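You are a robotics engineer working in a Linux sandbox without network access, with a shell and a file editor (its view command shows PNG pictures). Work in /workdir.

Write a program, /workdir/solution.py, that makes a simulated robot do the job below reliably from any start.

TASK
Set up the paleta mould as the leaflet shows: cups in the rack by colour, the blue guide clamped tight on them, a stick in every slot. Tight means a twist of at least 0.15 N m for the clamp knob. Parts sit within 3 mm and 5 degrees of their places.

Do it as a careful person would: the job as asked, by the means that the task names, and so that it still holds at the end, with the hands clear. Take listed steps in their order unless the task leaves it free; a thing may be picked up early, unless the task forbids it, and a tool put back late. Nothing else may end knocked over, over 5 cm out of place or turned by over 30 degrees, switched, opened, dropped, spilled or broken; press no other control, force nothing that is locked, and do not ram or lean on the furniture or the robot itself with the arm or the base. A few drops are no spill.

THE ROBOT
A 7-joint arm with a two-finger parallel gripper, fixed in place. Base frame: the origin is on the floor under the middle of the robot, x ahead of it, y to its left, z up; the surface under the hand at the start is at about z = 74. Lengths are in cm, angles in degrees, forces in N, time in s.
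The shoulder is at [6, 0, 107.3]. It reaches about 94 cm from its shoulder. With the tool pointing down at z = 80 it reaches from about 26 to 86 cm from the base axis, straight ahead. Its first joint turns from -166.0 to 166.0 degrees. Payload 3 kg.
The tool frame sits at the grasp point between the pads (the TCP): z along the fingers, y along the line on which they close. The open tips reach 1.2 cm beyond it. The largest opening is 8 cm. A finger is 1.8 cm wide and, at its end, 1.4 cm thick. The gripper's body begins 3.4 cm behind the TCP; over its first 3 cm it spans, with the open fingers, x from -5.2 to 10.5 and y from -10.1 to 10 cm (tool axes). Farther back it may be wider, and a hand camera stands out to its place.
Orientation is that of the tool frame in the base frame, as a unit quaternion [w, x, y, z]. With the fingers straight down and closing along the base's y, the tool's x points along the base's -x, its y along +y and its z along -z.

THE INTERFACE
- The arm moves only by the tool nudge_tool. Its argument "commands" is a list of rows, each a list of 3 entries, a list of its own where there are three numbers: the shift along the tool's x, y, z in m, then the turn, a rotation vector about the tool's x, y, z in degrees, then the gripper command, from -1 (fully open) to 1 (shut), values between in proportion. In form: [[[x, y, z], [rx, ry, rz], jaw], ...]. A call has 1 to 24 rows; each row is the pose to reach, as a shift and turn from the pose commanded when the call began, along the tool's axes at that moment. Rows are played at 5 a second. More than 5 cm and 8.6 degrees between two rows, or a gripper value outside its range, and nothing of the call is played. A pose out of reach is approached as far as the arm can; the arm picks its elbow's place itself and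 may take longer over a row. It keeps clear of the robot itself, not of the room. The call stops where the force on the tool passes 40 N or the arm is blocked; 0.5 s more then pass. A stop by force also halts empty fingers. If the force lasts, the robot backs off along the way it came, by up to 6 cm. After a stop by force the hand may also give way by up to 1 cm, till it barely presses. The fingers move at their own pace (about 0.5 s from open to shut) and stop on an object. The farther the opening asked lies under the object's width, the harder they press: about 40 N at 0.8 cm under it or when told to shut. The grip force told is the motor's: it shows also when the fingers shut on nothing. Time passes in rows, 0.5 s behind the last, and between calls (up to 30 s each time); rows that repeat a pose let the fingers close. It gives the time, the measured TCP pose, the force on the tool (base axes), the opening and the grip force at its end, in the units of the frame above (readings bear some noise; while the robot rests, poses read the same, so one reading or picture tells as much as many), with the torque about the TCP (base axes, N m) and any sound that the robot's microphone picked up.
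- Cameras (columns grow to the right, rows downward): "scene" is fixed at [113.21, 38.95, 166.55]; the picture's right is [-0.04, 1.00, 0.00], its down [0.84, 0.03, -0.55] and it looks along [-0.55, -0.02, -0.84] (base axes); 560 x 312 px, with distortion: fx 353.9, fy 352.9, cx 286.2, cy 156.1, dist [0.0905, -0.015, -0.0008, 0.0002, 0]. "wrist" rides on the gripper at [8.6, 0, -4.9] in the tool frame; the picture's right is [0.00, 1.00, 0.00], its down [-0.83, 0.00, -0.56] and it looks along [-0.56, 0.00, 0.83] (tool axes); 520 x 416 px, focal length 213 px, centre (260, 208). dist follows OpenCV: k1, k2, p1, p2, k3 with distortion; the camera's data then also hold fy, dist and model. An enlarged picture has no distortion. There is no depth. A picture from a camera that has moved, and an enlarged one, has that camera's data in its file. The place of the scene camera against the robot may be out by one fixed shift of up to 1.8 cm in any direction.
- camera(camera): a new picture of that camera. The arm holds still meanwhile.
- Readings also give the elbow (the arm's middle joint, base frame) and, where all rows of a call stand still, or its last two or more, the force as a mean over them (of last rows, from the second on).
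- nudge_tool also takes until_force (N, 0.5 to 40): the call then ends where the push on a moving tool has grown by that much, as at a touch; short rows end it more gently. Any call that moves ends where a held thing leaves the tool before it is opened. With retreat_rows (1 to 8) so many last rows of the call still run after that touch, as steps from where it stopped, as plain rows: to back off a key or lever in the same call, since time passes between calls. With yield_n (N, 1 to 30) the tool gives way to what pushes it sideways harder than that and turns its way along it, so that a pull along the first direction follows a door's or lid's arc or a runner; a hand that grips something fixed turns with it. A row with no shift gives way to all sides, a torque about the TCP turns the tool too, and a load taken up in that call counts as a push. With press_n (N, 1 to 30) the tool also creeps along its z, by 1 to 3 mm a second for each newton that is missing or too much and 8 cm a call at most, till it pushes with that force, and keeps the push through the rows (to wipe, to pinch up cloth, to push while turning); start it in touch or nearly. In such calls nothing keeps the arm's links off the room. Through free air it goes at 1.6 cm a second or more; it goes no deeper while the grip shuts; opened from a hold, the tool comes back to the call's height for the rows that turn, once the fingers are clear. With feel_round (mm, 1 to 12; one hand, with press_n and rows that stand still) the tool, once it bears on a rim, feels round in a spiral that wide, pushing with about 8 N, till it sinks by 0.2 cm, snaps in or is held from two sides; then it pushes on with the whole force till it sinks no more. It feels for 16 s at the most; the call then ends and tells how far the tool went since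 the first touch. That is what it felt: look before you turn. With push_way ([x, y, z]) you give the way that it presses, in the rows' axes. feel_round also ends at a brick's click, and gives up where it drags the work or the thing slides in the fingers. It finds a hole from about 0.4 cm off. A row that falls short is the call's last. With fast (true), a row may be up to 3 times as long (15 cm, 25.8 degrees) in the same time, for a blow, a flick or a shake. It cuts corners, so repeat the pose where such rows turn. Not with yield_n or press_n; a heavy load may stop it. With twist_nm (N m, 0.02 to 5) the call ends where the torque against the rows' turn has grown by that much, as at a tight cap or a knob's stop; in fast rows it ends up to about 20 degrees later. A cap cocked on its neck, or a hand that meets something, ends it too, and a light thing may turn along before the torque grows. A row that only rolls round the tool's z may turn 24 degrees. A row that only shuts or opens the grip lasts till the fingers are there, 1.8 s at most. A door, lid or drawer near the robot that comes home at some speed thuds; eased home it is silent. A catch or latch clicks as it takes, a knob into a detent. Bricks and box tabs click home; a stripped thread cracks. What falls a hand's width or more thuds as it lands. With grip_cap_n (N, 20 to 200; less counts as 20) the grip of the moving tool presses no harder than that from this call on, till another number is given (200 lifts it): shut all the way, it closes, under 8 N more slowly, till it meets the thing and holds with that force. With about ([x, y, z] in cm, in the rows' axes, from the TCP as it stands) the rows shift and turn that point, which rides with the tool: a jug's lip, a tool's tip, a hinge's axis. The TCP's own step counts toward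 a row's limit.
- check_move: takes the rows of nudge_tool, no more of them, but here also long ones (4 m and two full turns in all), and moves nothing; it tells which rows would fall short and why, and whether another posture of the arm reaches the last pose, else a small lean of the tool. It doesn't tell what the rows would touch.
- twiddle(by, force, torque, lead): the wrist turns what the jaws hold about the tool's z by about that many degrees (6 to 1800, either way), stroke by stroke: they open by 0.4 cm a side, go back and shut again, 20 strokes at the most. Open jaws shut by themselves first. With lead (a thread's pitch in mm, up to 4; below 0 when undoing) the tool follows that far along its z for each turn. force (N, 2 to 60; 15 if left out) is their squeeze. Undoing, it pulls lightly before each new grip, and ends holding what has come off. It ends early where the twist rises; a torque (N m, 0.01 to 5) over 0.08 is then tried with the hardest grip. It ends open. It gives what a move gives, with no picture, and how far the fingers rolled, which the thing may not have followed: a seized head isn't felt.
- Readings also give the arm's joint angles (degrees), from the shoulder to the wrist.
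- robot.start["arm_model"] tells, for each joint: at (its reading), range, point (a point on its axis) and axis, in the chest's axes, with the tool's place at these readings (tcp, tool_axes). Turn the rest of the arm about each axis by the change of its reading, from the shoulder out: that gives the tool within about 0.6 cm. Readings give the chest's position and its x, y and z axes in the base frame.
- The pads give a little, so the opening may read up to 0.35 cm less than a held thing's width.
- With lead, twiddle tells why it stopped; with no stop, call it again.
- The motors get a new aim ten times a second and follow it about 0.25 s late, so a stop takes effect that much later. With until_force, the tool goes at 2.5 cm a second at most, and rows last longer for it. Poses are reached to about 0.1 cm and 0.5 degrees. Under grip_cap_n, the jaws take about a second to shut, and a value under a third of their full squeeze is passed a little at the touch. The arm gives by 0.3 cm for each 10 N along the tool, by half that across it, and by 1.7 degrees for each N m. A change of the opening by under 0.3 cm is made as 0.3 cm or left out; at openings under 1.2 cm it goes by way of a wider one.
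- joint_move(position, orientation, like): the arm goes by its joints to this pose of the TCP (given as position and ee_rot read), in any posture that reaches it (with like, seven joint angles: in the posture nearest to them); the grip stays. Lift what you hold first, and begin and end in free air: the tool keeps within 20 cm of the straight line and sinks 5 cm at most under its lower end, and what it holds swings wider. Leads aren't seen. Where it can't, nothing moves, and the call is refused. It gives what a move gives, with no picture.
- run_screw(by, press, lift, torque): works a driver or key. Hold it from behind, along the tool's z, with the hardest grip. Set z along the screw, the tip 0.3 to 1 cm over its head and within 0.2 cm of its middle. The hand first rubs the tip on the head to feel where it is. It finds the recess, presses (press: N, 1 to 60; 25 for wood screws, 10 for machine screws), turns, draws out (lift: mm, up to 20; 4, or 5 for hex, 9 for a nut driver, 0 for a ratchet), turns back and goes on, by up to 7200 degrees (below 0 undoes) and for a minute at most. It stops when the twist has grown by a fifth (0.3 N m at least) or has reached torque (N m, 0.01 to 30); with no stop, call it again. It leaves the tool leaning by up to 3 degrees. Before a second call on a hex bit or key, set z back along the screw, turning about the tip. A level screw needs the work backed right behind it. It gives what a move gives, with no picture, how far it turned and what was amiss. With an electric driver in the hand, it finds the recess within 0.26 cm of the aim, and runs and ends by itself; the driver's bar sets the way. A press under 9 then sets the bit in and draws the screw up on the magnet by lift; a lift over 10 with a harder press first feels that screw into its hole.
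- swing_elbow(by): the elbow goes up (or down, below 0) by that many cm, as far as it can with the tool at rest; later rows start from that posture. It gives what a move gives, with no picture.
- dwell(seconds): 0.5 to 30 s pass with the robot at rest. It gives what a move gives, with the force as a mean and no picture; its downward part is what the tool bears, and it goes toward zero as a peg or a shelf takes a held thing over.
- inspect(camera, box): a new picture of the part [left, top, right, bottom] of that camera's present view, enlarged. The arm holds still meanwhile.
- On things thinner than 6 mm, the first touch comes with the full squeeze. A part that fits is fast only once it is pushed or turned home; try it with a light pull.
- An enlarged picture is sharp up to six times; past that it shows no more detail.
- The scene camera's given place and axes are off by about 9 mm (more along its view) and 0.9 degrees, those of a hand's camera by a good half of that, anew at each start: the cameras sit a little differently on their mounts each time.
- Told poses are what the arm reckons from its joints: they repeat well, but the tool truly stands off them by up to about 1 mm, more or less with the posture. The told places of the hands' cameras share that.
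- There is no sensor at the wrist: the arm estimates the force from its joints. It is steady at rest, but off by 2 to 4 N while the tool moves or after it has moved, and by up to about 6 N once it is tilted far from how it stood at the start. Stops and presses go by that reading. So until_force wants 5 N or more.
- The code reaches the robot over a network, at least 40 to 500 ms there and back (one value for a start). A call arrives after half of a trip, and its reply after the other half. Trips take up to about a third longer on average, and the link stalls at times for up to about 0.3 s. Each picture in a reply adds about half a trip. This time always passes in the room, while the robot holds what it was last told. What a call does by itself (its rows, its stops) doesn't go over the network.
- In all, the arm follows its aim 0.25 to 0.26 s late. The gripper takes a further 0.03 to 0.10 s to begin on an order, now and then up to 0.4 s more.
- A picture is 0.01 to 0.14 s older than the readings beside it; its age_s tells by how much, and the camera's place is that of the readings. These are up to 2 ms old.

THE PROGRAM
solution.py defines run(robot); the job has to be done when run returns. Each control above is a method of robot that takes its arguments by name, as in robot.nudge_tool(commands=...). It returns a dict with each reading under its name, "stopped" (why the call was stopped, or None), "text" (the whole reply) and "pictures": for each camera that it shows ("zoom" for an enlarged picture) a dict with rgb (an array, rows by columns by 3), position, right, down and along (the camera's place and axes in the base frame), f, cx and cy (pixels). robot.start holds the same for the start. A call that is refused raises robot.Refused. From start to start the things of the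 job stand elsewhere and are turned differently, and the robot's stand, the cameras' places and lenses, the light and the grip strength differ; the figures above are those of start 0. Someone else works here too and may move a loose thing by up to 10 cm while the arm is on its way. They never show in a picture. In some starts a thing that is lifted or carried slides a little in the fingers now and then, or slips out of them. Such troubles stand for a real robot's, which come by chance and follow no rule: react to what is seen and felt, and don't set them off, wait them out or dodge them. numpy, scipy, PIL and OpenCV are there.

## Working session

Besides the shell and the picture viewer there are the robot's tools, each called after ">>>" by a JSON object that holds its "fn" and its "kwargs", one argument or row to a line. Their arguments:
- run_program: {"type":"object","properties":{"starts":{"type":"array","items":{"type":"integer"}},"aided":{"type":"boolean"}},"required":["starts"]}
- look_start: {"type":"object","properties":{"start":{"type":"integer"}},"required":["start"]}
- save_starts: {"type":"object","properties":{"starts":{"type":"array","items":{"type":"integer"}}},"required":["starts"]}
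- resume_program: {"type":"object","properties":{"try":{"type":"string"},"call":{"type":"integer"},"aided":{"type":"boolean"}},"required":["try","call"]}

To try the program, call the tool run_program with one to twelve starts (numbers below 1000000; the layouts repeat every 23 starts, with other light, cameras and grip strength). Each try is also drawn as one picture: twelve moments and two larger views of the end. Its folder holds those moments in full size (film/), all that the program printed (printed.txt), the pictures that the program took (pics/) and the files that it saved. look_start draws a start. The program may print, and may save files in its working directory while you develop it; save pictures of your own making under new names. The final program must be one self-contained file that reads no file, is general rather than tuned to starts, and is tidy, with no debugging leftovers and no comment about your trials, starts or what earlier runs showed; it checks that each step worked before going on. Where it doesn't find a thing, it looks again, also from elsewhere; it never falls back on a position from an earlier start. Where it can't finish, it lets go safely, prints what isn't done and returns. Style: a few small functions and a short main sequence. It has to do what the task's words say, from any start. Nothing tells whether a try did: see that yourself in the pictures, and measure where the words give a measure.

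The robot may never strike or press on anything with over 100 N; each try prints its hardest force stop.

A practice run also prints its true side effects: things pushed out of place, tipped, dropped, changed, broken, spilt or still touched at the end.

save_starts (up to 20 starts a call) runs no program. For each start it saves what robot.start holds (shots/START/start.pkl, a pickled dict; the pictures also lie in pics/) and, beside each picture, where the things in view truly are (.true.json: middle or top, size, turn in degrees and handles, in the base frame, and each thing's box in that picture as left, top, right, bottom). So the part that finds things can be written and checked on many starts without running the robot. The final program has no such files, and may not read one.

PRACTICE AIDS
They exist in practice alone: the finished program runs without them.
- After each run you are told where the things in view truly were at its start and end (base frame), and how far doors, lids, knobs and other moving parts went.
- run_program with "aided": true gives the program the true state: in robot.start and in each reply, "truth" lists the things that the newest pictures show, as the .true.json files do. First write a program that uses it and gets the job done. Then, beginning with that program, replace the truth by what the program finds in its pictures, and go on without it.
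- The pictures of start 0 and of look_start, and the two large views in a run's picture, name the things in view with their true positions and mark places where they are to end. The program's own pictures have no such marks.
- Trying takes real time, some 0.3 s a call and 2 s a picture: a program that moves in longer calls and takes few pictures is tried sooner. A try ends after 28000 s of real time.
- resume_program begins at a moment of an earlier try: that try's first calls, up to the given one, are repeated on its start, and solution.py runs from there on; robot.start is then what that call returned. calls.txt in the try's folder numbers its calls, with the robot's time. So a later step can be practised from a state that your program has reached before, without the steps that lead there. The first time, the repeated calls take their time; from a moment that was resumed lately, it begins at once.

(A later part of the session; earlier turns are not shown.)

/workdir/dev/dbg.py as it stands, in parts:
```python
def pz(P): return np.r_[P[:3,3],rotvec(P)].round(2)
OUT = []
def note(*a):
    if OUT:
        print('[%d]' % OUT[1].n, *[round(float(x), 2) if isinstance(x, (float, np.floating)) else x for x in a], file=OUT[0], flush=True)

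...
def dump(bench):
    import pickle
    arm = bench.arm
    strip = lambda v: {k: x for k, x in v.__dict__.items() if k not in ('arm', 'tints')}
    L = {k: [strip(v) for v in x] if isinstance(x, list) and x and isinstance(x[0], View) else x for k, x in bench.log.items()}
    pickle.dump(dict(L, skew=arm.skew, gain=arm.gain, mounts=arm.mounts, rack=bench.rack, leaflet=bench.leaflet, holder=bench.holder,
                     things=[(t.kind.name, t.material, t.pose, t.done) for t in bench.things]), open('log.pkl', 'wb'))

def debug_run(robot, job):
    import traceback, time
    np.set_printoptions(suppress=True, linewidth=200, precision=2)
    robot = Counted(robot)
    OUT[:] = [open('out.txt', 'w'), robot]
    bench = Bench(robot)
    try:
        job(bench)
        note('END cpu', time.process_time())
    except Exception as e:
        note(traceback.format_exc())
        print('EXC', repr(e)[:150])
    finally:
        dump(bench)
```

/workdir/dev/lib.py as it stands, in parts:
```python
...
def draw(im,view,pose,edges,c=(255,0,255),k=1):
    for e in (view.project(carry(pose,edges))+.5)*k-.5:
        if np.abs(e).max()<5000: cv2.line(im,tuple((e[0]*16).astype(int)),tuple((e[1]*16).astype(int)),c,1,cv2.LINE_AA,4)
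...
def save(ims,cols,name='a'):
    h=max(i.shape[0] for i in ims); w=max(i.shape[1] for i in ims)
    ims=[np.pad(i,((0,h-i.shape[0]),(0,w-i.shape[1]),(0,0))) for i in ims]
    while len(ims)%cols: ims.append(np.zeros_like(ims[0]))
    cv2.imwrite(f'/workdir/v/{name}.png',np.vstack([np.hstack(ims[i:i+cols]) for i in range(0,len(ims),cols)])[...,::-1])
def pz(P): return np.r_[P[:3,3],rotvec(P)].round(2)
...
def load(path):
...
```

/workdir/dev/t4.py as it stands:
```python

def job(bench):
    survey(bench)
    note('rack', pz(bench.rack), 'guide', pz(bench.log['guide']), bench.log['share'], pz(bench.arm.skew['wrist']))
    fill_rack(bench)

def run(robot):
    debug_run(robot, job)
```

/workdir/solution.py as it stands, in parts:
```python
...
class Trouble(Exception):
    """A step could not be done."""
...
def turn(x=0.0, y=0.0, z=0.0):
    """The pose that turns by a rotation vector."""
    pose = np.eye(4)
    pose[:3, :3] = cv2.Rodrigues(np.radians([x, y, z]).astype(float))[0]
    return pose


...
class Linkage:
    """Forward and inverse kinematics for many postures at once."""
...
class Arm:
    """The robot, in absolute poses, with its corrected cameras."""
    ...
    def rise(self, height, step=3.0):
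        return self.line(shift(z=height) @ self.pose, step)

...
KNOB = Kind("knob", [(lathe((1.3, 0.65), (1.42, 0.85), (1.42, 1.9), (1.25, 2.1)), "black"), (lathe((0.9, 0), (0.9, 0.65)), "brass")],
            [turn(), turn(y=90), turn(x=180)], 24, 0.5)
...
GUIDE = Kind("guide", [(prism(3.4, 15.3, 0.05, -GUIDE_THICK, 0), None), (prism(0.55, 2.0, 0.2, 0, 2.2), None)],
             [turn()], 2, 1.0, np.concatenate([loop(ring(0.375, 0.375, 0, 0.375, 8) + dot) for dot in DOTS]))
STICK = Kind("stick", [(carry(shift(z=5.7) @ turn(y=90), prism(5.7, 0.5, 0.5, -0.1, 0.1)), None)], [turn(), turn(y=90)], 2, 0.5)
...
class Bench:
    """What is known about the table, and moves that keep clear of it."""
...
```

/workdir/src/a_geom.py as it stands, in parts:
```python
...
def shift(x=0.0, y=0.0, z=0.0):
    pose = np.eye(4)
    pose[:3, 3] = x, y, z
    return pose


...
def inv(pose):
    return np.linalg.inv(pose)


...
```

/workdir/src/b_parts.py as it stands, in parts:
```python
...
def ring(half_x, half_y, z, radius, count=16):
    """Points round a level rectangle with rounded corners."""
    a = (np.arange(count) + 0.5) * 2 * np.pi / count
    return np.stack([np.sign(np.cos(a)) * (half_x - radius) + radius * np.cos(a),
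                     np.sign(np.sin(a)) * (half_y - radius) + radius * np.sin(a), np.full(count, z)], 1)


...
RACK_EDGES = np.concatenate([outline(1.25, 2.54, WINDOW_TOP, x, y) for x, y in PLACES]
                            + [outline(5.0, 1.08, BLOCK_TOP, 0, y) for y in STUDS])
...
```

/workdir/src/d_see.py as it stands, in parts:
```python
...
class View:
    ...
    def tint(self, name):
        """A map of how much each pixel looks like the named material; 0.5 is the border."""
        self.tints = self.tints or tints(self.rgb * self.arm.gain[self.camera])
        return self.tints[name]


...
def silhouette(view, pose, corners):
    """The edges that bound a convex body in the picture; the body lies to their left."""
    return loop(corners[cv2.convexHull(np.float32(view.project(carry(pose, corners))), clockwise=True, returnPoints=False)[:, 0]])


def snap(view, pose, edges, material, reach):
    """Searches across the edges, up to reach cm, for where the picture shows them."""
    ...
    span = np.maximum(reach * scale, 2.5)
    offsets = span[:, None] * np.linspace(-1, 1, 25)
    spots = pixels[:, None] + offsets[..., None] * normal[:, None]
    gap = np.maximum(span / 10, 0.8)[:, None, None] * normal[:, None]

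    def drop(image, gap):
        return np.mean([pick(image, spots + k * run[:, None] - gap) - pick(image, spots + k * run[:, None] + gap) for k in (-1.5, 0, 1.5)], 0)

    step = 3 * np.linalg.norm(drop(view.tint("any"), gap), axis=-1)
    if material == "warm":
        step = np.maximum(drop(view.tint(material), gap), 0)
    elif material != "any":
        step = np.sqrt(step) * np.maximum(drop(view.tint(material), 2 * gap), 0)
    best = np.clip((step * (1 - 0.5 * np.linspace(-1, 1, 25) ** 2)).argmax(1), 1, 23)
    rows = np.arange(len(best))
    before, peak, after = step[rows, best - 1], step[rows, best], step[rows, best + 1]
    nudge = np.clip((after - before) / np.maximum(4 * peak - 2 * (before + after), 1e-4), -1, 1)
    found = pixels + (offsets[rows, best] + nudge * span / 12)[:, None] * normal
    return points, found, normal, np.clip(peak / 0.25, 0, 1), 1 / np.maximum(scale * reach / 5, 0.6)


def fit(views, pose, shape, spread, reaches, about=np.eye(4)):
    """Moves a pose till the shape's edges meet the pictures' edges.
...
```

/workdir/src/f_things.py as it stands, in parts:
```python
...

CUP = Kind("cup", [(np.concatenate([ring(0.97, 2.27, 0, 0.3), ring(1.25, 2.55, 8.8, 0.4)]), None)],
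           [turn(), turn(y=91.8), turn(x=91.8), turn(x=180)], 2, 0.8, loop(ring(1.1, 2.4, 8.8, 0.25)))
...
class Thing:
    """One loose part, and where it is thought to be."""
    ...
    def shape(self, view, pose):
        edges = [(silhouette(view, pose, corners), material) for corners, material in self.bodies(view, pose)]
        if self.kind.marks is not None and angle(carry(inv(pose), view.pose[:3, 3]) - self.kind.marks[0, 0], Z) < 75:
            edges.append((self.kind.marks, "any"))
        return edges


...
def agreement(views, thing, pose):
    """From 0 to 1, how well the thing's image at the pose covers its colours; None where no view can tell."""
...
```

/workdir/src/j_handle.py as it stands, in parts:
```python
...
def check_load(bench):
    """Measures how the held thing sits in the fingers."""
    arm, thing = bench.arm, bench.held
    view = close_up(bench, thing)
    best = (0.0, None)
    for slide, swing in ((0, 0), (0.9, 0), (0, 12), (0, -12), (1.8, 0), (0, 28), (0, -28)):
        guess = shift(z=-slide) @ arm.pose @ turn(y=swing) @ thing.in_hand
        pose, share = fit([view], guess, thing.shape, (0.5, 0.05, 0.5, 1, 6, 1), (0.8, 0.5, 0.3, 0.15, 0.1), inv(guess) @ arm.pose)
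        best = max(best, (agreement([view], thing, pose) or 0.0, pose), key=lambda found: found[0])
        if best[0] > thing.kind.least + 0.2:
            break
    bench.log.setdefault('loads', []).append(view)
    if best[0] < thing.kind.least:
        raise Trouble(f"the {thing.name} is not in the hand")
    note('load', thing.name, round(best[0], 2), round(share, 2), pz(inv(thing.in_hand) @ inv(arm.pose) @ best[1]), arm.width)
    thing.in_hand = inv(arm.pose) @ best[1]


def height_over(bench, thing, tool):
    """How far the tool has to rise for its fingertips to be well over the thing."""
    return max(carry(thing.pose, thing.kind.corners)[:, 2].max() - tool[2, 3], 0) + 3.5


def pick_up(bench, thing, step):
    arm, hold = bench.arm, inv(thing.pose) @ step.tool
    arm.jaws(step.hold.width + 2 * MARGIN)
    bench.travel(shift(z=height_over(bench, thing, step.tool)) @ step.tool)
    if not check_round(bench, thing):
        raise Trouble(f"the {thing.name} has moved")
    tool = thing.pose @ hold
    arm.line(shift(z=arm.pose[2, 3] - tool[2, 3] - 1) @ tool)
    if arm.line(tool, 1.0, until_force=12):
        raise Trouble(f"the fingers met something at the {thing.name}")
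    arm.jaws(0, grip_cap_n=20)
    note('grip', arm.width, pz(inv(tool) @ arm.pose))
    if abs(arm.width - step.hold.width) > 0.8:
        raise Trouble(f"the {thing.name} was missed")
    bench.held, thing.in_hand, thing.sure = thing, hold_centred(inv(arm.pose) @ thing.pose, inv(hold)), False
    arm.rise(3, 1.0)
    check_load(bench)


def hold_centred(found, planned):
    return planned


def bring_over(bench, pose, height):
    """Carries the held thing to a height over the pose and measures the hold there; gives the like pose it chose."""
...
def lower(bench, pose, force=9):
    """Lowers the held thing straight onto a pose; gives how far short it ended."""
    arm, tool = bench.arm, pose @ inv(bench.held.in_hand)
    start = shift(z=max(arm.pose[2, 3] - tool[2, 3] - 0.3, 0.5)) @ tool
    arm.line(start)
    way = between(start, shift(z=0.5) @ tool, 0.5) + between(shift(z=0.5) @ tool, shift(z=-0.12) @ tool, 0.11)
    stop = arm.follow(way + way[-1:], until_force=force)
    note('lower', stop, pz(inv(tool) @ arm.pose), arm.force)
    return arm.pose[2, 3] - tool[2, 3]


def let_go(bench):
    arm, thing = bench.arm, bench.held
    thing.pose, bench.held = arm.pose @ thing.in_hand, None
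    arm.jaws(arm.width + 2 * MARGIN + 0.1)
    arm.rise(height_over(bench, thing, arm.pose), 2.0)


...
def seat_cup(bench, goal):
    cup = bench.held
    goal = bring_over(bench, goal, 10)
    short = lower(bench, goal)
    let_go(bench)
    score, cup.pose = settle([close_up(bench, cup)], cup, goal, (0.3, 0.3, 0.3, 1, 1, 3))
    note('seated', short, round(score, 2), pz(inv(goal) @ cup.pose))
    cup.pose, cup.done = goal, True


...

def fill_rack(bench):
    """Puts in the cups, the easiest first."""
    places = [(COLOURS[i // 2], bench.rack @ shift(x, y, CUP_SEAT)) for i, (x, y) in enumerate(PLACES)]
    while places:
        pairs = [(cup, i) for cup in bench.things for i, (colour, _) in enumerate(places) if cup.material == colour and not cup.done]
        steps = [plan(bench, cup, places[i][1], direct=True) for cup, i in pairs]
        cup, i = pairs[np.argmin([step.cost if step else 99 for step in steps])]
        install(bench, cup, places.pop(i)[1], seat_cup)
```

```bash
cd /workdir && cut -c1-210 runs/011_start1/out.txt
```

```text
[30] seek red 0.94 [ 16.26 -38.9   -0.08   0.     0.   130.38] [0.9  0.93 0.9  0.93 0.94 0.93 0.93 0.94 0.89 0.93 0.93 0.94 0.81 0.84]
[30] seek yellow 0.93 [ 11.07 -21.86  -0.03   0.     0.    71.76] [0.88 0.93 0.89 0.89 0.93 0.93 0.93 0.88 0.88 0.93 0.79 0.85 0.7  0.85]
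[30] seek green 0.92 [ -2.2  -33.51  -0.03   0.     0.    94.84] [0.92 0.92 0.88 0.88 0.88 0.88 0.88 0.92 0.92 0.82 0.82 0.92 0.87 0.83]
[30] seek purple 0.89 [  3.68 -19.55  -0.05   0.     0.     2.03] [0.89 0.84 0.88 0.85 0.88 0.77 0.82 0.88 0.84 0.74 0.84 0.85 0.67 0.7 ]
[30] seek red 0.93 [  3.71 -26.47  -0.01   0.     0.    59.12] [0.9  0.93 0.9  0.93 0.89 0.93 0.88 0.85 0.78 0.79 0.71 0.68 0.61 0.69]
[30] seek yellow 0.93 [ -7.2  -21.85  -0.01   0.     0.   133.58] [0.89 0.89 0.93 0.93 0.7  0.85 0.83 0.66 0.7  0.66 0.67 0.68 0.71 0.65]
[30] seek green 0.92 [ 17.22 -26.73  -0.07   0.     0.    12.71] [0.88 0.88 0.88 0.92 0.82 0.82 0.92 0.83 0.82 0.77 0.82 0.77 0.72 0.73]
[30] seek purple 0.88 [  3.58 -36.38  -0.05   0.     0.   179.35] [0.88 0.85 0.88 0.88 0.84 0.85 0.67 0.7  0.84 0.69 0.69 0.66]
[30] seek knob 0.79 [  23.07   16.71    1.4   125.08    4.7  -125.08] [0.55 0.57 0.59 0.55 0.56 0.79 0.55 0.56 0.77 0.79 0.55 0.56 0.68 0.54]
[30] seek knob 0.82 [21.87  7.4  -0.03  0.    0.    1.52] [0.55 0.55 0.56 0.55 0.55 0.59 0.8  0.67 0.79 0.8  0.79 0.82 0.8  0.44]
[30] rack [56.92  3.95 75.13  0.    0.   -0.25] guide [70.91  3.89 77.13  0.    0.   -0.24] 0.87 [-0.07 -0.45 -0.45  0.15  0.1  -0.41]
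[30] plan green cup 0.14 [ -2.2  -33.51  -0.03   0.     0.    94.84] hold [   0.      0.      7.8  -127.28  127.28    0.  ] 2.5 stop [-2.6  3.1  0.5  0.   0.   0. ]
[34] hover green cup 0.95 [ 0.    0.03 -0.    0.    0.   -3.  ]
[37] grip 2.48 [ 0.03 -0.03  0.01  0.   -0.11  0.33]
[40] load green cup 0.97 0.47 [ 0.02 -0.33 -0.11 -0.39 -0.67 -0.69] 2.48
[45] load green cup 0.93 0.53 [ 0.09  0.2   0.1   0.11 -0.28  0.21] 2.46
[47] lower stopped in row 12: the force on the tool changed by as much as was asked; the commanded pose now lies on the row's line, as far along as the tool got [ 0.03 -0.2  -5.19  0.27  0.12 -0.42] [-0.8  0.5 
[51] seated 5.19 0.92 [ 0.12 -0.11 -0.23  0.7  -0.17  0.19]
[51] plan yellow cup 0.15 [ 11.07 -21.86  -0.03   0.     0.    71.76] hold [   0.      0.      7.8  -127.28  127.28    0.  ] 2.5 stop [ 2.6 -3.1  0.5  0.   0.   0. ]
[55] hover yellow cup 0.93 [ 0.08 -0.05 -0.02  0.    0.   -1.25]
[58] grip 2.46 [ 0.01 -0.02  0.1   0.25  0.07 -0.16]
[61] load yellow cup 0.94 0.57 [ 0.12 -0.26 -0.   -0.74 -0.86  0.29] 2.46
[66] load yellow cup 0.9 0.48 [-0.05 -0.9  -1.76 -4.04  0.31 -0.46] 2.46
[68] lower stopped in row 11: the force on the tool changed by as much as was asked; the commanded pose now lies on the row's line, as far along as the tool got [ 0.34 -0.03 -3.56 -0.14  0.01 -0.14] [1.1 0.5 0.
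[72] seated 3.58 0.79 [ 0.07 -0.13 -0.17 -0.19 -0.17 -0.34]
[72] plan red cup 0.17 [ 16.26 -38.9   -0.08   0.     0.   130.38] hold [   0.      0.      7.8  -127.28  127.28    0.  ] 2.5 stop [ 2.6 -9.3  0.5  0.   0.   0. ]
[76] hover red cup 0.96 [ 0.12 -0.09 -0.    0.    0.    3.56]
[79] grip 2.46 [ 0.03 -0.05 -0.01 -0.19 -0.45 -0.11]
[82] load red cup 0.98 0.61 [-0.06 -0.22 -0.08 -0.07  0.5  -0.13] 2.46
[87] load red cup 0.94 0.43 [ 0.09  0.06  0.    0.45 -0.5   1.  ] 2.46
[89] lower stopped in row 11: the force on the tool changed by as much as was asked; the commanded pose now lies on the row's line, as far along as the tool got [-0.   -0.07 -5.49  0.4  -0.02  0.34] [-1.8  1.  
[93] seated 5.49 0.84 [ 0.   -0.54  0.06  0.33  0.23 -0.27]
[93] plan purple cup 0.18 [  3.58 -36.38  -0.05   0.     0.   179.35] hold [   0.      0.      7.8  -127.28  127.28    0.  ] 2.5 stop [-2.6  9.3  0.5  0.   0.   0. ]
[99] hover purple cup 0.94 [-0.02  0.   -0.01  0.    0.    0.74]
[102] grip 2.46 [-0.02  0.01 -0.01  0.16  0.32 -0.01]
[105] load purple cup 0.94 0.39 [ 0.08  0.08 -0.04  0.38 -0.77  0.01] 2.46
[111] load purple cup 0.95 0.79 [-0.41 -0.99  0.33 -7.11  2.82  0.46] 2.46
[113] lower stopped in row 11: the force on the tool changed by as much as was asked; the commanded pose now lies on the row's line, as far along as the tool got [-0.6  -0.24 -5.08  0.02 -0.25 -0.36] [-1.5 -1.3
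[117] seated 5.12 0.98 [ 0.04 -0.11 -0.05 -0.24 -0.29  0.04]
[117] plan yellow cup 0.62 [ -7.2  -21.85  -0.01   0.     0.   133.58] hold [  -0.     -0.      8.4  -127.28  127.28    0.  ] 2.5 stop [-2.6 -3.1  0.5  0.   0.   0. ]
[122] hover yellow cup 0.96 [ 0.09  0.02 -0.03  0.    0.    1.11]
[125] grip 2.4 [ 0.02 -0.02 -0.02  0.13  0.3  -0.33]
[128] load yellow cup 0.96 0.63 [ 0.01 -0.34 -0.15 -0.79  0.04  0.35] 2.4
[134] load yellow cup 0.88 0.46 [-0.03 -0.86 -1.7  -3.83  0.17 -0.48] 2.4
[136] lower stopped in row 11: the force on the tool changed by as much as was asked; the commanded pose now lies on the row's line, as far along as the tool got [ 0.24 -0.01 -3.57 -0.27  0.41 -0.14] [-0.7  0.5
[140] seated 3.58 0.43 [-0.07 -0.5   0.13  0.28  0.01 -2.32]
[140] plan green cup 0.62 [ 17.22 -26.73  -0.07   0.     0.    12.71] hold [  -0.     -0.      8.4  -127.28  127.28    0.  ] 2.5 stop [2.6 3.1 0.5 0.  0.  0. ]
[145] hover green cup 0.95 [ 0.07  0.02  0.    0.    0.   -3.22]
[148] grip 2.4 [ 0.02 -0.02  0.02  0.16  0.01 -0.16]
[151] load green cup 0.95 0.46 [-0.03 -0.09 -0.05 -0.34  0.48 -0.55] 2.4
[158] load green cup 0.93 0.51 [ 0.02  0.02  0.01  0.04 -0.09  0.82] 2.4
[160] lower stopped in row 10: the force on the tool changed by as much as was asked; the commanded pose now lies on the row's line, as far along as the tool got [-0.01  0.42 -5.8  -1.22  0.2  -0.04] [-1.5 -0.6
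[164] seated 5.8 0.0 [ 0.05 -0.17 -0.38  0.02  0.01 -0.23]
[164] plan purple cup 0.63 [  3.68 -19.55  -0.05   0.     0.     2.03] hold [  -0.     -0.      8.4  -127.28  127.28    0.  ] 2.5 stop [2.6 9.3 0.5 0.  0.  0. ]
[168] hover purple cup 0.92 [-0.08  0.05  0.01  0.    0.   -2.14]
[171] grip 2.4 [0.01 0.02 0.02 0.08 0.4  0.14]
[174] load purple cup 0.93 0.39 [-0.09  0.43 -0.08  1.13  0.74  0.09] 2.4
[180] load purple cup 0.97 0.51 [ 0.03 -0.18  0.05 -0.62 -0.51  0.66] 2.4
[183] lower None [-0.02  0.03  0.05 -0.22 -0.19 -0.03] [ 2.  -1.   2.5]
[187] seated -0.05 0.84 [ 0.04 -0.   -0.07 -0.12 -0.09 -0.54]
[187] plan red cup 0.6 [  3.71 -26.47  -0.01   0.     0.    59.12] hold [  -0.     -0.      8.4  -127.28  127.28    0.  ] 2.5 stop [-2.6 -9.3  0.5  0.   0.   0. ]
[191] hover red cup 0.96 [ 0.06 -0.2  -0.01  0.    0.    0.2 ]
[194] grip 2.4 [-0.01 -0.03  0.02  0.42  0.24  0.03]
[197] load red cup 0.99 0.5 [ 0.11 -0.2  -0.08 -0.64 -0.57  0.52] 2.4
[202] load red cup 0.95 0.37 [ 0.11  0.16  0.05  0.83 -0.74  0.73] 2.4
[205] lower None [-0.11 -0.02  0.06  0.24 -0.05 -0.05] [-2.   2.2  4. ]
[209] seated -0.05 0.8 [-0.06  0.06 -0.02  0.12 -0.01 -0.24]
[209] END cpu 29.84
```

```bash
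cd /workdir && grep lower runs/011_start1/out.txt | sed 's/.*tool got//' ; cat > dev/o5.py <<'E'
exec(open('/workdir/dev/lib.py').read())
L=load(sys.argv[1]+'/log.pkl'); rack=L['rack']
ims=[]
cols='green yellow red purple yellow green purple red'.split()
for i,v in enumerate(L['loads'][:8]):
    im=np.uint8(np.clip(v.rgb*L['gain'][v.camera],0,255)); 
    p=v.tool@inv(CUP.holds[0].pose)
    draw(im,v,p,silhouette(v,p,CUP.corners),(255,255,255)); draw(im,v,p,CUP.marks,(0,255,255)); draw(im,v,rack,RACK_EDGES)
    ims+=[im]
save(ims,4)
E
python3 dev/o5.py runs/011_start1
```

```text
 [ 0.03 -0.2  -5.19  0.27  0.12 -0.42] [-0.8  0.5  0.4]
 [ 0.34 -0.03 -3.56 -0.14  0.01 -0.14] [1.1 0.5 0.9]
 [-0.   -0.07 -5.49  0.4  -0.02  0.34] [-1.8  1.   1.9]
 [-0.6  -0.24 -5.08  0.02 -0.25 -0.36] [-1.5 -1.3  0.9]
 [ 0.24 -0.01 -3.57 -0.27  0.41 -0.14] [-0.7  0.5  2.2]
 [-0.01  0.42 -5.8  -1.22  0.2  -0.04] [-1.5 -0.6  2. ]
[183] lower None [-0.02  0.03  0.05 -0.22 -0.19 -0.03] [ 2.  -1.   2.5]
[205] lower None [-0.11 -0.02  0.06  0.24 -0.05 -0.05] [-2.   2.2  4. ]
```

View /workdir/v/a.png

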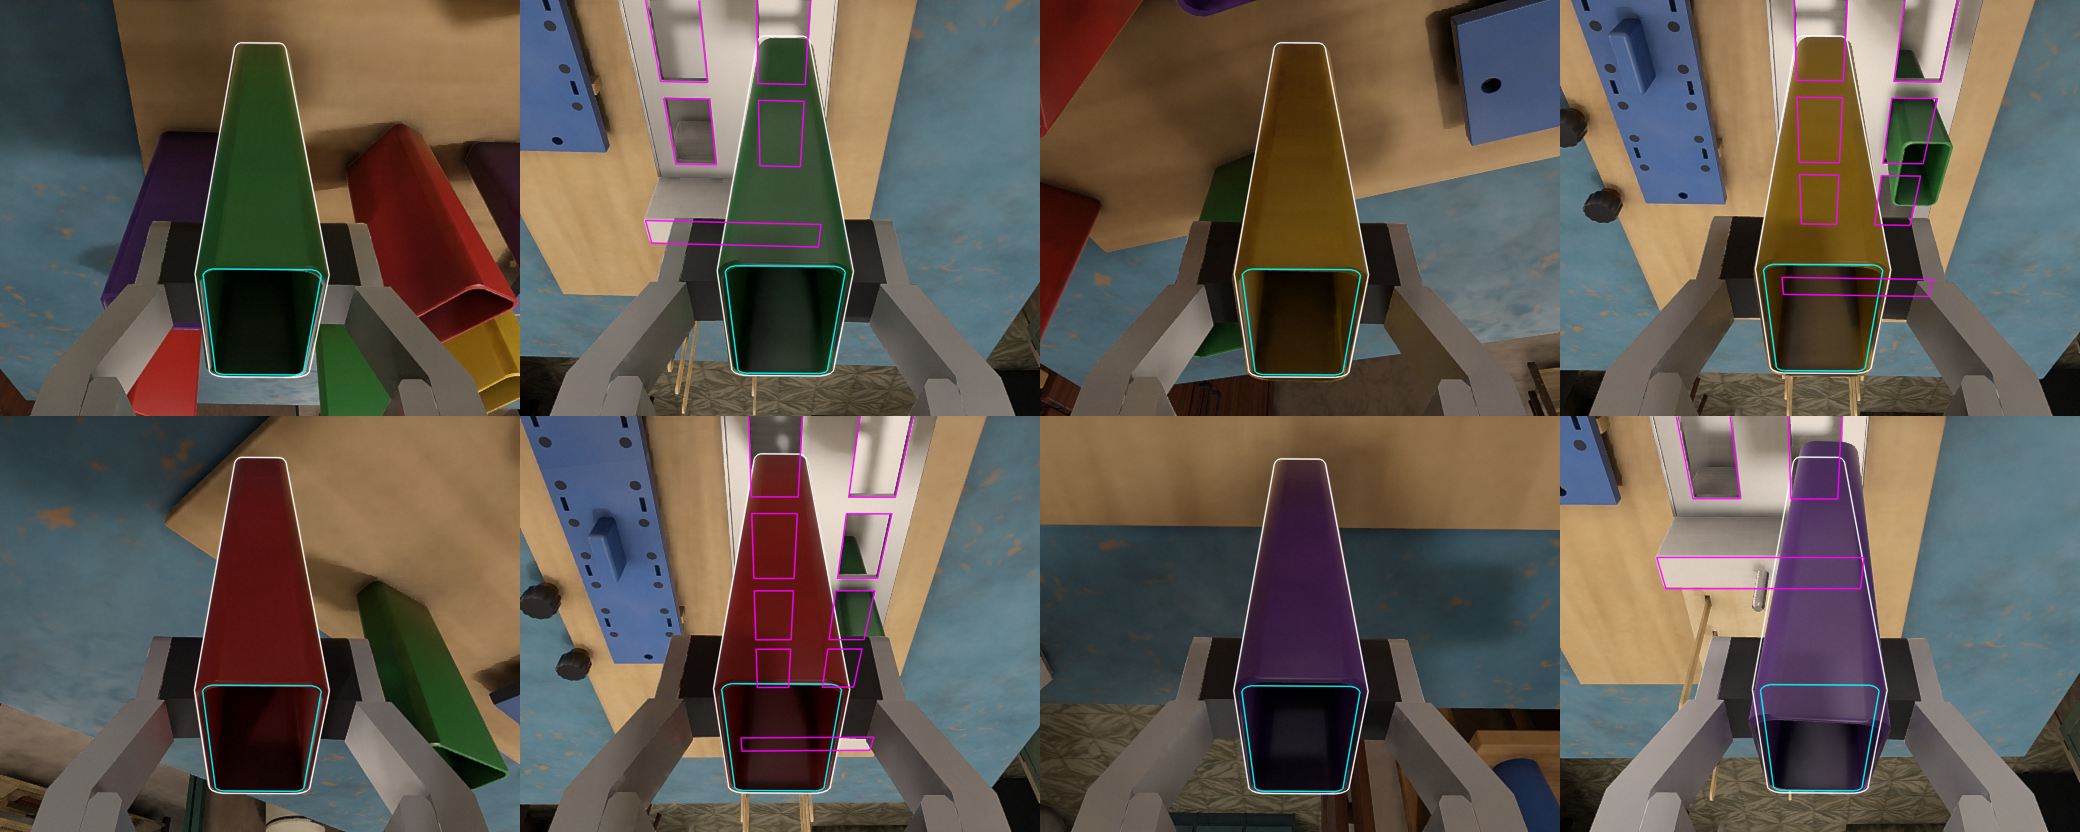

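```bash
cd /workdir && cat > dev/o5.py <<'E'
exec(open('/workdir/dev/lib.py').read())
L=load('runs/011_start1/log.pkl'); rack=L['rack']
ims=[]
cols='green yellow red purple yellow green purple red'.split()
for i,v in enumerate(L['loads']):
    im=np.uint8(np.clip(v.rgb*L['gain'][v.camera]*1.5,0,255)); 
    p=v.tool@shift(z=0 if i<8 else .6)@inv(CUP.holds[0].pose)
    th=Thing(CUP,cols[i//2])
    q,sh=fit([v],p,th.shape,(0.5,0.05,0.5,1,6,1),(0.5,0.3,0.15,0.1),inv(p)@v.tool)
    print(i,pz(inv(p)@q),round(sh,2),round(agreement([v],th,q),2))
    for e,m in th.shape(v,q):
        r=snap(v,q,e,m,0.2)
        for f,w in zip(r[1],r[3]): cv2.circle(im,tuple(np.int32(f*16)),24,(255,int(255*w),int(255*w)),-1,cv2.LINE_AA,4)
    if i in (0,1,3,5,6,7,9,13): ims+=[im]
save(ims,4)
E
python3 dev/o5.py
```

```text
0 [-0.05  0.22 -0.08  0.19  0.78 -0.69] 0.41 0.97
1 [-0.13  0.13 -0.02  0.22  0.92  0.25] 0.57 0.93
2 [-0.12  0.26 -0.    0.74  0.86  0.28] 0.57 0.94
3 [-0.14  0.32  0.    1.1   0.88  0.6 ] 0.48 0.84
4 [ 0.07  0.22 -0.08  0.07 -0.51 -0.14] 0.61 0.98
5 [-0.02  0.09 -0.06 -0.42  0.52 -1.08] 0.45 0.94
6 [ 0.1  -0.03 -0.01  0.14 -0.83  0.12] 0.4 0.93
7 [-0.31 -0.95  0.3  -7.1   2.04 -0.51] 0.79 0.95
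8 [-0.01  0.34 -0.15  0.8  -0.05  0.32] 0.63 0.96
9 [-0.02  0.36 -0.11  0.99 -0.13  0.34] 0.44 0.83
10 [ 0.04  0.08 -0.05  0.31 -0.5  -0.55] 0.46 0.95
11 [-0.    0.06 -0.04  0.3  -0.27  0.34] 0.51 0.93
12 [-0.1   0.42 -0.07  1.1   0.81  0.  ] 0.4 0.93
13 [ 0.17  0.26 -0.04  0.54 -1.56  0.65] 0.58 0.97
14 [-0.11  0.2  -0.08  0.65  0.57  0.55] 0.5 0.99
15 [ 0.1   0.05 -0.02  0.3  -0.87  0.41] 0.44 0.95
```

View /workdir/v/a.png

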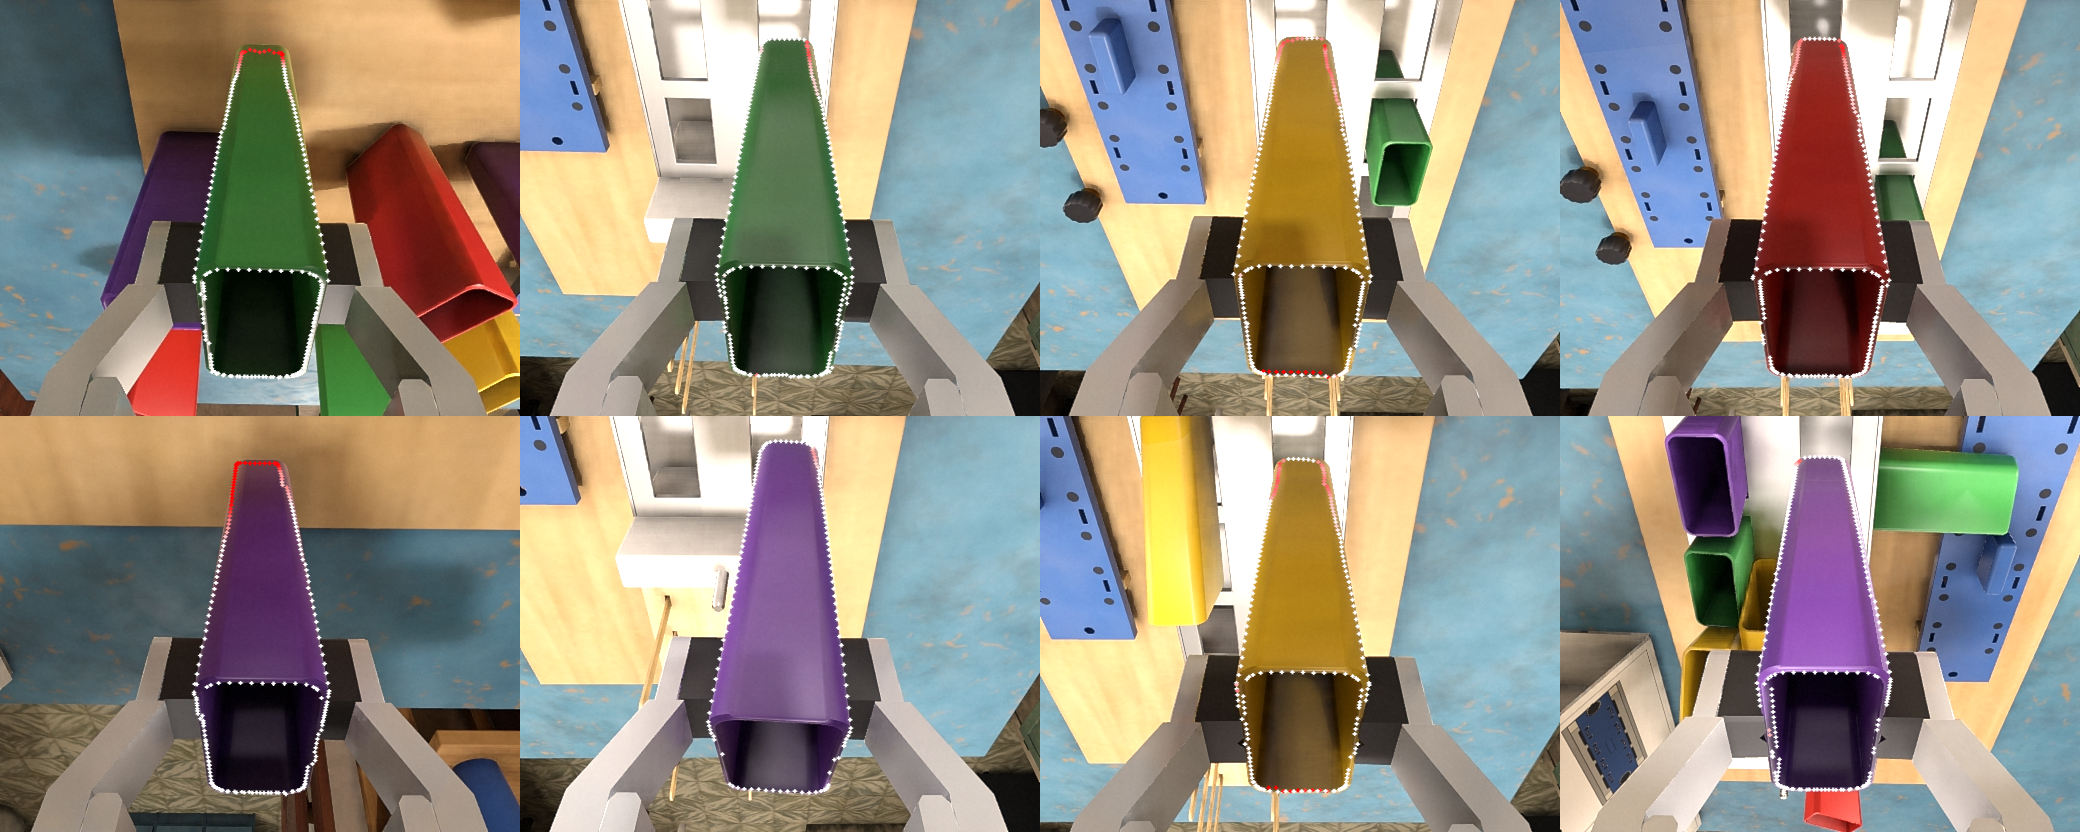

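```bash
cd /workdir && python3 - <<'E'
s=open('src/d_see.py').read()
a=s.index("    step = 3 * np.linalg.norm(drop("); b=s.index("    best = np.clip(")
s=s[:a]+'''    change = drop(view.tint("any"), gap)
    step = 3 * np.linalg.norm(change, axis=-1)
    if material == "dark":
        step = np.maximum(-2 * change.sum(-1), 0)
    elif material == "warm":
        step = np.maximum(drop(view.tint(material), gap), 0)
    elif material != "any":
        step *= np.clip(drop(view.tint(material), 2.5 * gap) + (0.1 if reach > 0.3 else 0.7), 0.05, 1)
'''+s[b:]
open('src/d_see.py','w').write(s)
s=open('src/f_things.py').read()
s=s.replace('edges.append((self.kind.marks, "any"))','edges.append((self.kind.marks, "dark"))').replace("ring(0.97, 2.27, 0, 0.3)","ring(0.95, 2.25, 0, 0.3)")
open('src/f_things.py','w').write(s)
E
python3 dev/o5.py; python3 dev/o1.py | awk '{print}' | grep -v knob | cut -c1-80 | head -40
```

```text
0 [-0.02  0.07 -0.02 -0.03  0.48 -0.89] 0.6 0.97
1 [-0.09  0.01  0.02 -0.06  0.61 -0.02] 0.65 0.92
2 [-0.18 -0.01  0.08  0.23  1.39  0.27] 0.64 0.94
3 [-0.12 -0.05  0.11  0.34  0.94 -0.2 ] 0.64 0.82
4 [ 0.03 -0.04  0.01 -0.35 -0.1  -0.34] 0.69 0.98
5 [-0.01 -0.05  0.05 -0.14  0.12 -0.35] 0.6 0.92
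6 [-0.1   0.05 -0.03  0.39  0.49  0.07] 0.57 0.94
7 [-0.35 -1.01  0.33 -7.06  2.38 -0.41] 0.74 0.95
8 [-0.04  0.1  -0.06  0.32  0.27 -0.1 ] 0.67 0.95
9 [-0.05  0.09 -0.03  0.43  0.24  0.15] 0.67 0.82
10 [-0.13  0.02 -0.03  0.11  0.88 -0.03] 0.56 0.95
11 [ 0.   -0.05  0.01  0.08 -0.28  0.19] 0.63 0.93
12 [ 0.06  0.2   0.01  0.65 -0.56  0.28] 0.57 0.93
13 [ 0.15  0.2  -0.01  0.45 -1.34  0.48] 0.54 0.97
14 [-0.16  0.08 -0.05  0.32  0.97  0.49] 0.58 0.98
15 [-0.11 -0.13  0.05 -0.22  0.75  0.57] 0.65 0.94
2 red 0.94 0.9161112772979666 [ 0.09 -0.14 -0.1 ] -0.4 [0. 0. 1.] 0.9
2 yellow 0.94 0.9290608169066836 [ 0.14  0.06 -0.11] -3.2 [0. 0. 1.] 0.9
2 green 0.93 0.8847393627380554 [ 0.12 -0.08 -0.12] 1.4 [0. 0. 1.] 1.0
2 purple 0.91 0.8693261018850377 [ 0.17 -0.06 -0.1 ] 1.4 [0. 0. 1.] 1.0
2 red 0.92 0.7968832171254215 [ 0.01 -0.21  0.17] 2.3 [-0.    1.   -0.03] 0.9
2 yellow 0.94 0.8920173816457634 [ 0.22 -0.09 -0.1 ] 1.1 [0. 0. 1.] 1.0
2 green 0.92 0.8858335375015258 [ 0.17 -0.03 -0.12] 4.7 [0. 0. 1.] 0.9
2 purple 0.91 0.8693261018850377 [ 0.21  0.06 -0.09] -3.7 [0. 0. 1.] 1.0
7 red 0.95 0.9316878406419261 [-0.04 -0.03 -0.19] 3.6 [0. 0. 1.] 1.0
7 yellow 0.95 0.9353415432968664 [ 0.01  0.01 -0.24] -0.6 [0. 0. 1.] 0.9
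7 green 0.93 0.9005627659260349 [-0.05 -0.06 -0.17] 2.6 [0. 0. 1.] 0.9
7 purple 0.92 0.884790606679467 [-0.03 -0.07 -0.17] -2.1 [0. 0. 1.] 0.9
7 red 0.94 0.8730644580583482 [-0.08 -0.06 -0.16] 2.1 [0. 0. 1.] 1.0
7 yellow 0.9 0.8794476323297871 [-0.07 -0.02 -0.17] -0.5 [0. 0. 1.] 1.0
7 green 0.93 0.8701233996528854 [ 0.   -0.08 -0.19] -0.7 [0. 0. 1.] 0.9
7 purple 0.91 0.884790606679467 [-0.02 -0.06 -0.18] 1.3 [0. 0. 1.] 0.9
8 red 0.93 0.8916995336859884 [-0.09 -0.07 -0.06] 2.3 [0. 0. 1.] 0.9
8 yellow 0.93 0.89888780714995 [-0.05 -0.15 -0.03] 0.3 [0. 0. 1.] 0.9
8 green 0.92 0.8830553089378037 [-0.11 -0.13 -0.06] 2.8 [0. 0. 1.] 0.9
8 purple 0.92 0.8772127956201233 [-0.06 -0.12 -0.05] 2.3 [0. 0. 1.] 0.9
8 red 0.92 0.8487589833445895 [-0.1  -0.03 -0.03] -1.9 [0. 0. 1.] 0.8
8 yellow 0.92 0.89888780714995 [-0.02 -0.22 -0.07] -0.6 [0. 0. 1.] 0.9
8 green 0.91 0.8549935424253767 [-0.04 -0.06 -0.03] -3.8 [0. 0. 1.] 0.9
8 purple 0.9 0.8772127956201233 [-0.09 -0.12 -0.04] -0.1 [0. 0. 1.] 1.0
9 red 0.92 0.9083489059356461 [ 0.2   0.2  -0.06] -9.0 [0. 0. 1.] 0.9
9 yellow 0.92 0.8772402194757191 [ 0.13 -0.01 -0.09] -5.5 [0. 0. 1.] 0.9
9 green 0.92 0.8653647838087436 [ 0.2  -0.03 -0.06] -6.2 [0. 0. 1.] 0.9
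9 purple 0.89 0.8431148008343526 [-0.05  0.08 -0.06] -3.2 [0. 0. 1.] 0.9
9 red 0.91 0.8928826634376844 [ 0.26 -0.09 -0.08] -5.4 [0. 0. 1.] 0.9
9 yellow 0.91 0.8724446823015949 [-0.05  0.13 -0.05] -5.0 [0. 0. 1.] 0.9
9 green 0.9 0.8619260260275323 [ 0.08 -0.04 -0.06] 6.7 [0. 0. 1.] 1.0
9 purple 0.87 0.8395880225445005 [ 0.21 -0.12 -0.03] 6.6 [0. 0. 1.] 1.0
```

```bash
cd /workdir && python3 - <<'E'
s=open('src/j_handle.py').read()
a=s.index("    best = (0.0, None)"); b=s.index("def height_over")
s=s[:a]+'''    best = (0.0, 0.0, None)
    for slide, swing in ((0, 0), (0.9, 0), (0, 12), (0, -12), (1.8, 0), (0, 28), (0, -28)):
        guess = shift(z=-slide) @ arm.pose @ turn(y=swing) @ thing.in_hand
        pose, share = fit([view], guess, thing.shape, (0.5, 0.05, 0.5, 1, 6, 1), (0.7, 0.4, 0.25, 0.15, 0.1), inv(guess) @ arm.pose)
        best = max(best, (agreement([view], thing, pose) or 0.0, share, pose), key=lambda found: found[0] + found[1])
        if best[0] > thing.kind.least and best[1] > 0.5:
            break
    bench.log.setdefault('loads', []).append(view)
    if best[0] < thing.kind.least - 0.1:
        raise Trouble(f"the {thing.name} is not in the hand")
    note('load', thing.name, best[0], best[1], pz(inv(thing.in_hand) @ inv(arm.pose) @ best[2]), arm.width)
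    thing.in_hand = inv(arm.pose) @ best[2]


'''+s[b:]
s=s.replace("hold_centred(inv(arm.pose) @ thing.pose, inv(hold))","inv(hold)").replace('''def hold_centred(found, planned):
    return planned


''','')
s=s.replace("note('lower', stop, ","note('lower', bool(stop), ")
s=s.replace('''    short = lower(bench, goal)
    let_go(bench)
''','''    for dx, dy in ((0, 0), (0, 0), (0.2, 0), (-0.2, 0), (0, 0.2), (0, -0.2)):
        short = lower(bench, goal @ shift(dx, dy))
        if short < 1:
            break
        bench.arm.rise(1.5)
        check_load(bench)
    else:
        raise Trouble(f"the {cup.name} would not go in")
    let_go(bench)
''')
open('src/j_handle.py','w').write(s)
E
cat >> dev/dbg.py <<'E'

def checkpoint(bench, name):
    import pickle
    arm = bench.arm
    kinds = {k.name: k for k in (CUP, KNOB, GUIDE, STICK)}
    pickle.dump(dict(n=OUT[1].n, start={k: v for k, v in START[0].items() if k != 'pictures'},
                     arm={k: v for k, v in arm.__dict__.items() if k not in ('robot', 'linkage')},
                     bench={k: v for k, v in bench.__dict__.items() if k not in ('arm', 'things', 'views', 'log', 'held')},
                     things=[dict(t.__dict__, kind=t.kind.name, fits=None) for t in bench.things]), open(name + '.cp', 'wb'))
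    note('CHECKPOINT', name)

START = []
def restore(robot, blob):
    import pickle, base64
    D = pickle.loads(base64.b64decode(blob))
    START[:] = [D['start']]
    kinds = {k.name: k for k in (CUP, KNOB, GUIDE, STICK)}
    arm = Arm.__new__(Arm); arm.__dict__.update(D['arm']); arm.robot = robot; arm.linkage = Linkage(D['start'])
    bench = Bench.__new__(Bench); bench.__dict__.update(D['bench']); bench.arm, bench.log, bench.held, bench.views = arm, {}, None, []
    bench.things = []
    for d in D['things']:
        t = Thing(kinds[d['kind']], d['material']); t.__dict__.update(d, kind=kinds[d['kind']]); bench.things.append(t)
    robot.n = D['n']
    return bench
E
python3 - <<'E'
s=open('/workdir/dev/dbg.py').read()
s=s.replace("    bench = Bench(robot)\n","    START[:] = [robot.start]\n    bench = restore(robot, BLOB) if BLOB else Bench(robot)\n").replace("OUT = []","OUT = []\nBLOB = None")
open('/workdir/dev/dbg.py','w').write(s)
E
cat > dev/mk <<'E'
#!/bin/sh
# usage: mk job [checkpoint file]
cd /workdir && cat src/[a-y]_*.py dev/dbg.py dev/$1.py > solution.py
if [ -n "$2" ]; then echo "BLOB = '$(base64 -w0 $2)'" >> solution.py; python3 -c "import pickle;print('call',pickle.load(open('$2','rb'))['n'])"; fi
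python3 -c "import solution"
E
sed -i "s/    fill_rack(bench)/    fill_rack(bench)\n    checkpoint(bench, 'cups')/" dev/t4.py; dev/mk t4
```

```text
(no output)
```

>>> {"fn": "run_program", "kwargs": {
  "starts": [1,2]
}}

```text
start 1: the program ran to its end; ended at 311 s after 219 calls; force stops 0; side effects: none; picture: runs/012_start1/film.png
truly, at the start (base frame, cm): red paleta cup middle [60.7, -22.5, 79.6], turned -31.0 degrees; paleta stick middle [62.3, 27.5, 80.9], turned 90.0 degrees; red paleta cup middle [73.0, -34.9, 79.6], turned -136.0 degrees; paleta stick middle [56.3, 27.5, 80.9], turned 90.0 degrees; yellow paleta cup middle [49.6, -17.8, 79.6], turned -135.0 degrees; paleta stick middle [62.3, 31.7, 80.9], turned 90.0 degrees; yellow paleta cup middle [67.9, -17.8, 79.6], turned 161.0 degrees; paleta stick middle [56.3, 31.7, 80.9], turned 90.0 degrees; green paleta cup middle [74.1, -22.7, 79.6], turned 99.0 degrees; paleta stick middle [62.3, 35.9, 80.9], turned 90.0 degrees; green paleta cup middle [54.6, -29.5, 79.6], turned -178.0 degrees; paleta stick middle [56.3, 35.9, 80.9], turned 90.0 degrees; purple paleta cup middle [60.5, -15.5, 79.6], turned 90.0 degrees; paleta stick middle [62.3, 40.1, 80.9], turned 90.0 degrees; purple paleta cup middle [60.4, -32.4, 79.6], turned 90.0 degrees; paleta stick middle [56.3, 40.1, 80.9], turned 90.0 degrees
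truly, at the end (base frame, cm): red paleta cup middle [54.3, -5.4, 80.1], turned 90.0 degrees; paleta stick middle [62.3, 27.5, 80.9], turned 90.0 degrees; red paleta cup middle [59.6, -5.4, 80.1], turned -90.0 degrees; paleta stick middle [56.3, 27.5, 80.9], turned 90.0 degrees; yellow paleta cup middle [54.4, 0.9, 80.1], turned -90.0 degrees; paleta stick middle [62.3, 31.7, 80.9], turned 90.0 degrees; yellow paleta cup middle [59.6, 0.8, 80.1], turned -90.0 degrees; paleta stick middle [56.3, 31.7, 80.9], turned 90.0 degrees; green paleta cup middle [59.7, 7.1, 80.1], turned 90.0 degrees; paleta stick middle [62.3, 35.9, 80.9], turned 90.0 degrees; green paleta cup middle [54.3, 7.0, 80.1], turned -90.0 degrees; paleta stick middle [56.3, 35.9, 80.9], turned 90.0 degrees; purple paleta cup middle [59.6, 13.2, 80.1], turned 89.0 degrees; paleta stick middle [62.3, 40.1, 80.9], turned 90.0 degrees; purple paleta cup middle [54.4, 13.3, 80.1], turned -90.0 degrees; paleta stick middle [56.3, 40.1, 80.9], turned 90.0 degrees

start 2: the program ran to its end; ended at 116 s after 66 calls; force stops 0; side effects: none; picture: runs/012_start2/film.png
truly, at the start (base frame, cm): red paleta cup middle [66.5, 19.2, 79.6], turned -148.0 degrees; paleta stick middle [35.2, 60.0, 80.9], turned 135.0 degrees; red paleta cup middle [89.7, 13.4, 76.4], turned -49.0 degrees; paleta stick middle [31.0, 55.8, 80.9], turned 135.0 degrees; yellow paleta cup middle [59.0, 20.6, 79.6], turned 2.0 degrees; paleta stick middle [32.3, 63.0, 80.9], turned 135.0 degrees; yellow paleta cup middle [79.2, 34.8, 79.6], turned -57.0 degrees; paleta stick middle [28.0, 58.7, 80.9], turned 135.0 degrees; green paleta cup middle [81.6, 23.6, 79.6], turned 139.0 degrees; paleta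 stick middle [29.3, 65.9, 80.9], turned 135.0 degrees; green paleta cup middle [73.5, 10.1, 79.6], turned -84.0 degrees; paleta stick middle [25.1, 61.7, 80.9], turned 135.0 degrees; purple paleta cup middle [68.5, 29.8, 79.6], turned -158.0 degrees; paleta stick middle [26.3, 68.9, 80.9], turned 135.0 degrees; purple paleta cup middle [78.6, 16.5, 79.6], turned 64.0 degrees; paleta stick middle [22.1, 64.7, 80.9], turned 135.0 degrees
truly, at the end (base frame, cm): red paleta cup middle [56.5, 34.8, 80.1], turned -45.0 degrees; paleta stick middle [35.2, 60.0, 80.9], turned 135.0 degrees; red paleta cup middle [89.7, 13.4, 76.4], turned -49.0 degrees; paleta stick middle [31.0, 55.8, 80.9], turned 135.0 degrees; yellow paleta cup middle [59.0, 20.6, 79.6], turned 2.0 degrees; paleta stick middle [32.3, 63.0, 80.9], turned 135.0 degrees; yellow paleta cup middle [79.4, 34.9, 79.6], turned -64.0 degrees; paleta stick middle [28.0, 58.7, 80.9], turned 135.0 degrees; green paleta cup middle [81.6, 23.6, 79.6], turned 139.0 degrees; paleta stick middle [29.3, 65.9, 80.9], turned 135.0 degrees; green paleta cup middle [73.5, 10.1, 79.6], turned -84.0 degrees; paleta stick middle [25.1, 61.7, 80.9], turned 135.0 degrees; purple paleta cup middle [73.1, 34.8, 77.6], turned -153.0 degrees; paleta stick middle [26.3, 68.9, 80.9], turned 135.0 degrees; purple paleta cup middle [78.6, 16.5, 79.6], turned 64.0 degrees; paleta stick middle [22.1, 64.7, 80.9], turned 135.0 degrees
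EXC Trouble('a move was stopped: stopped in row 3: the held thing left the tool; the commanded pose is now the measured one')
```

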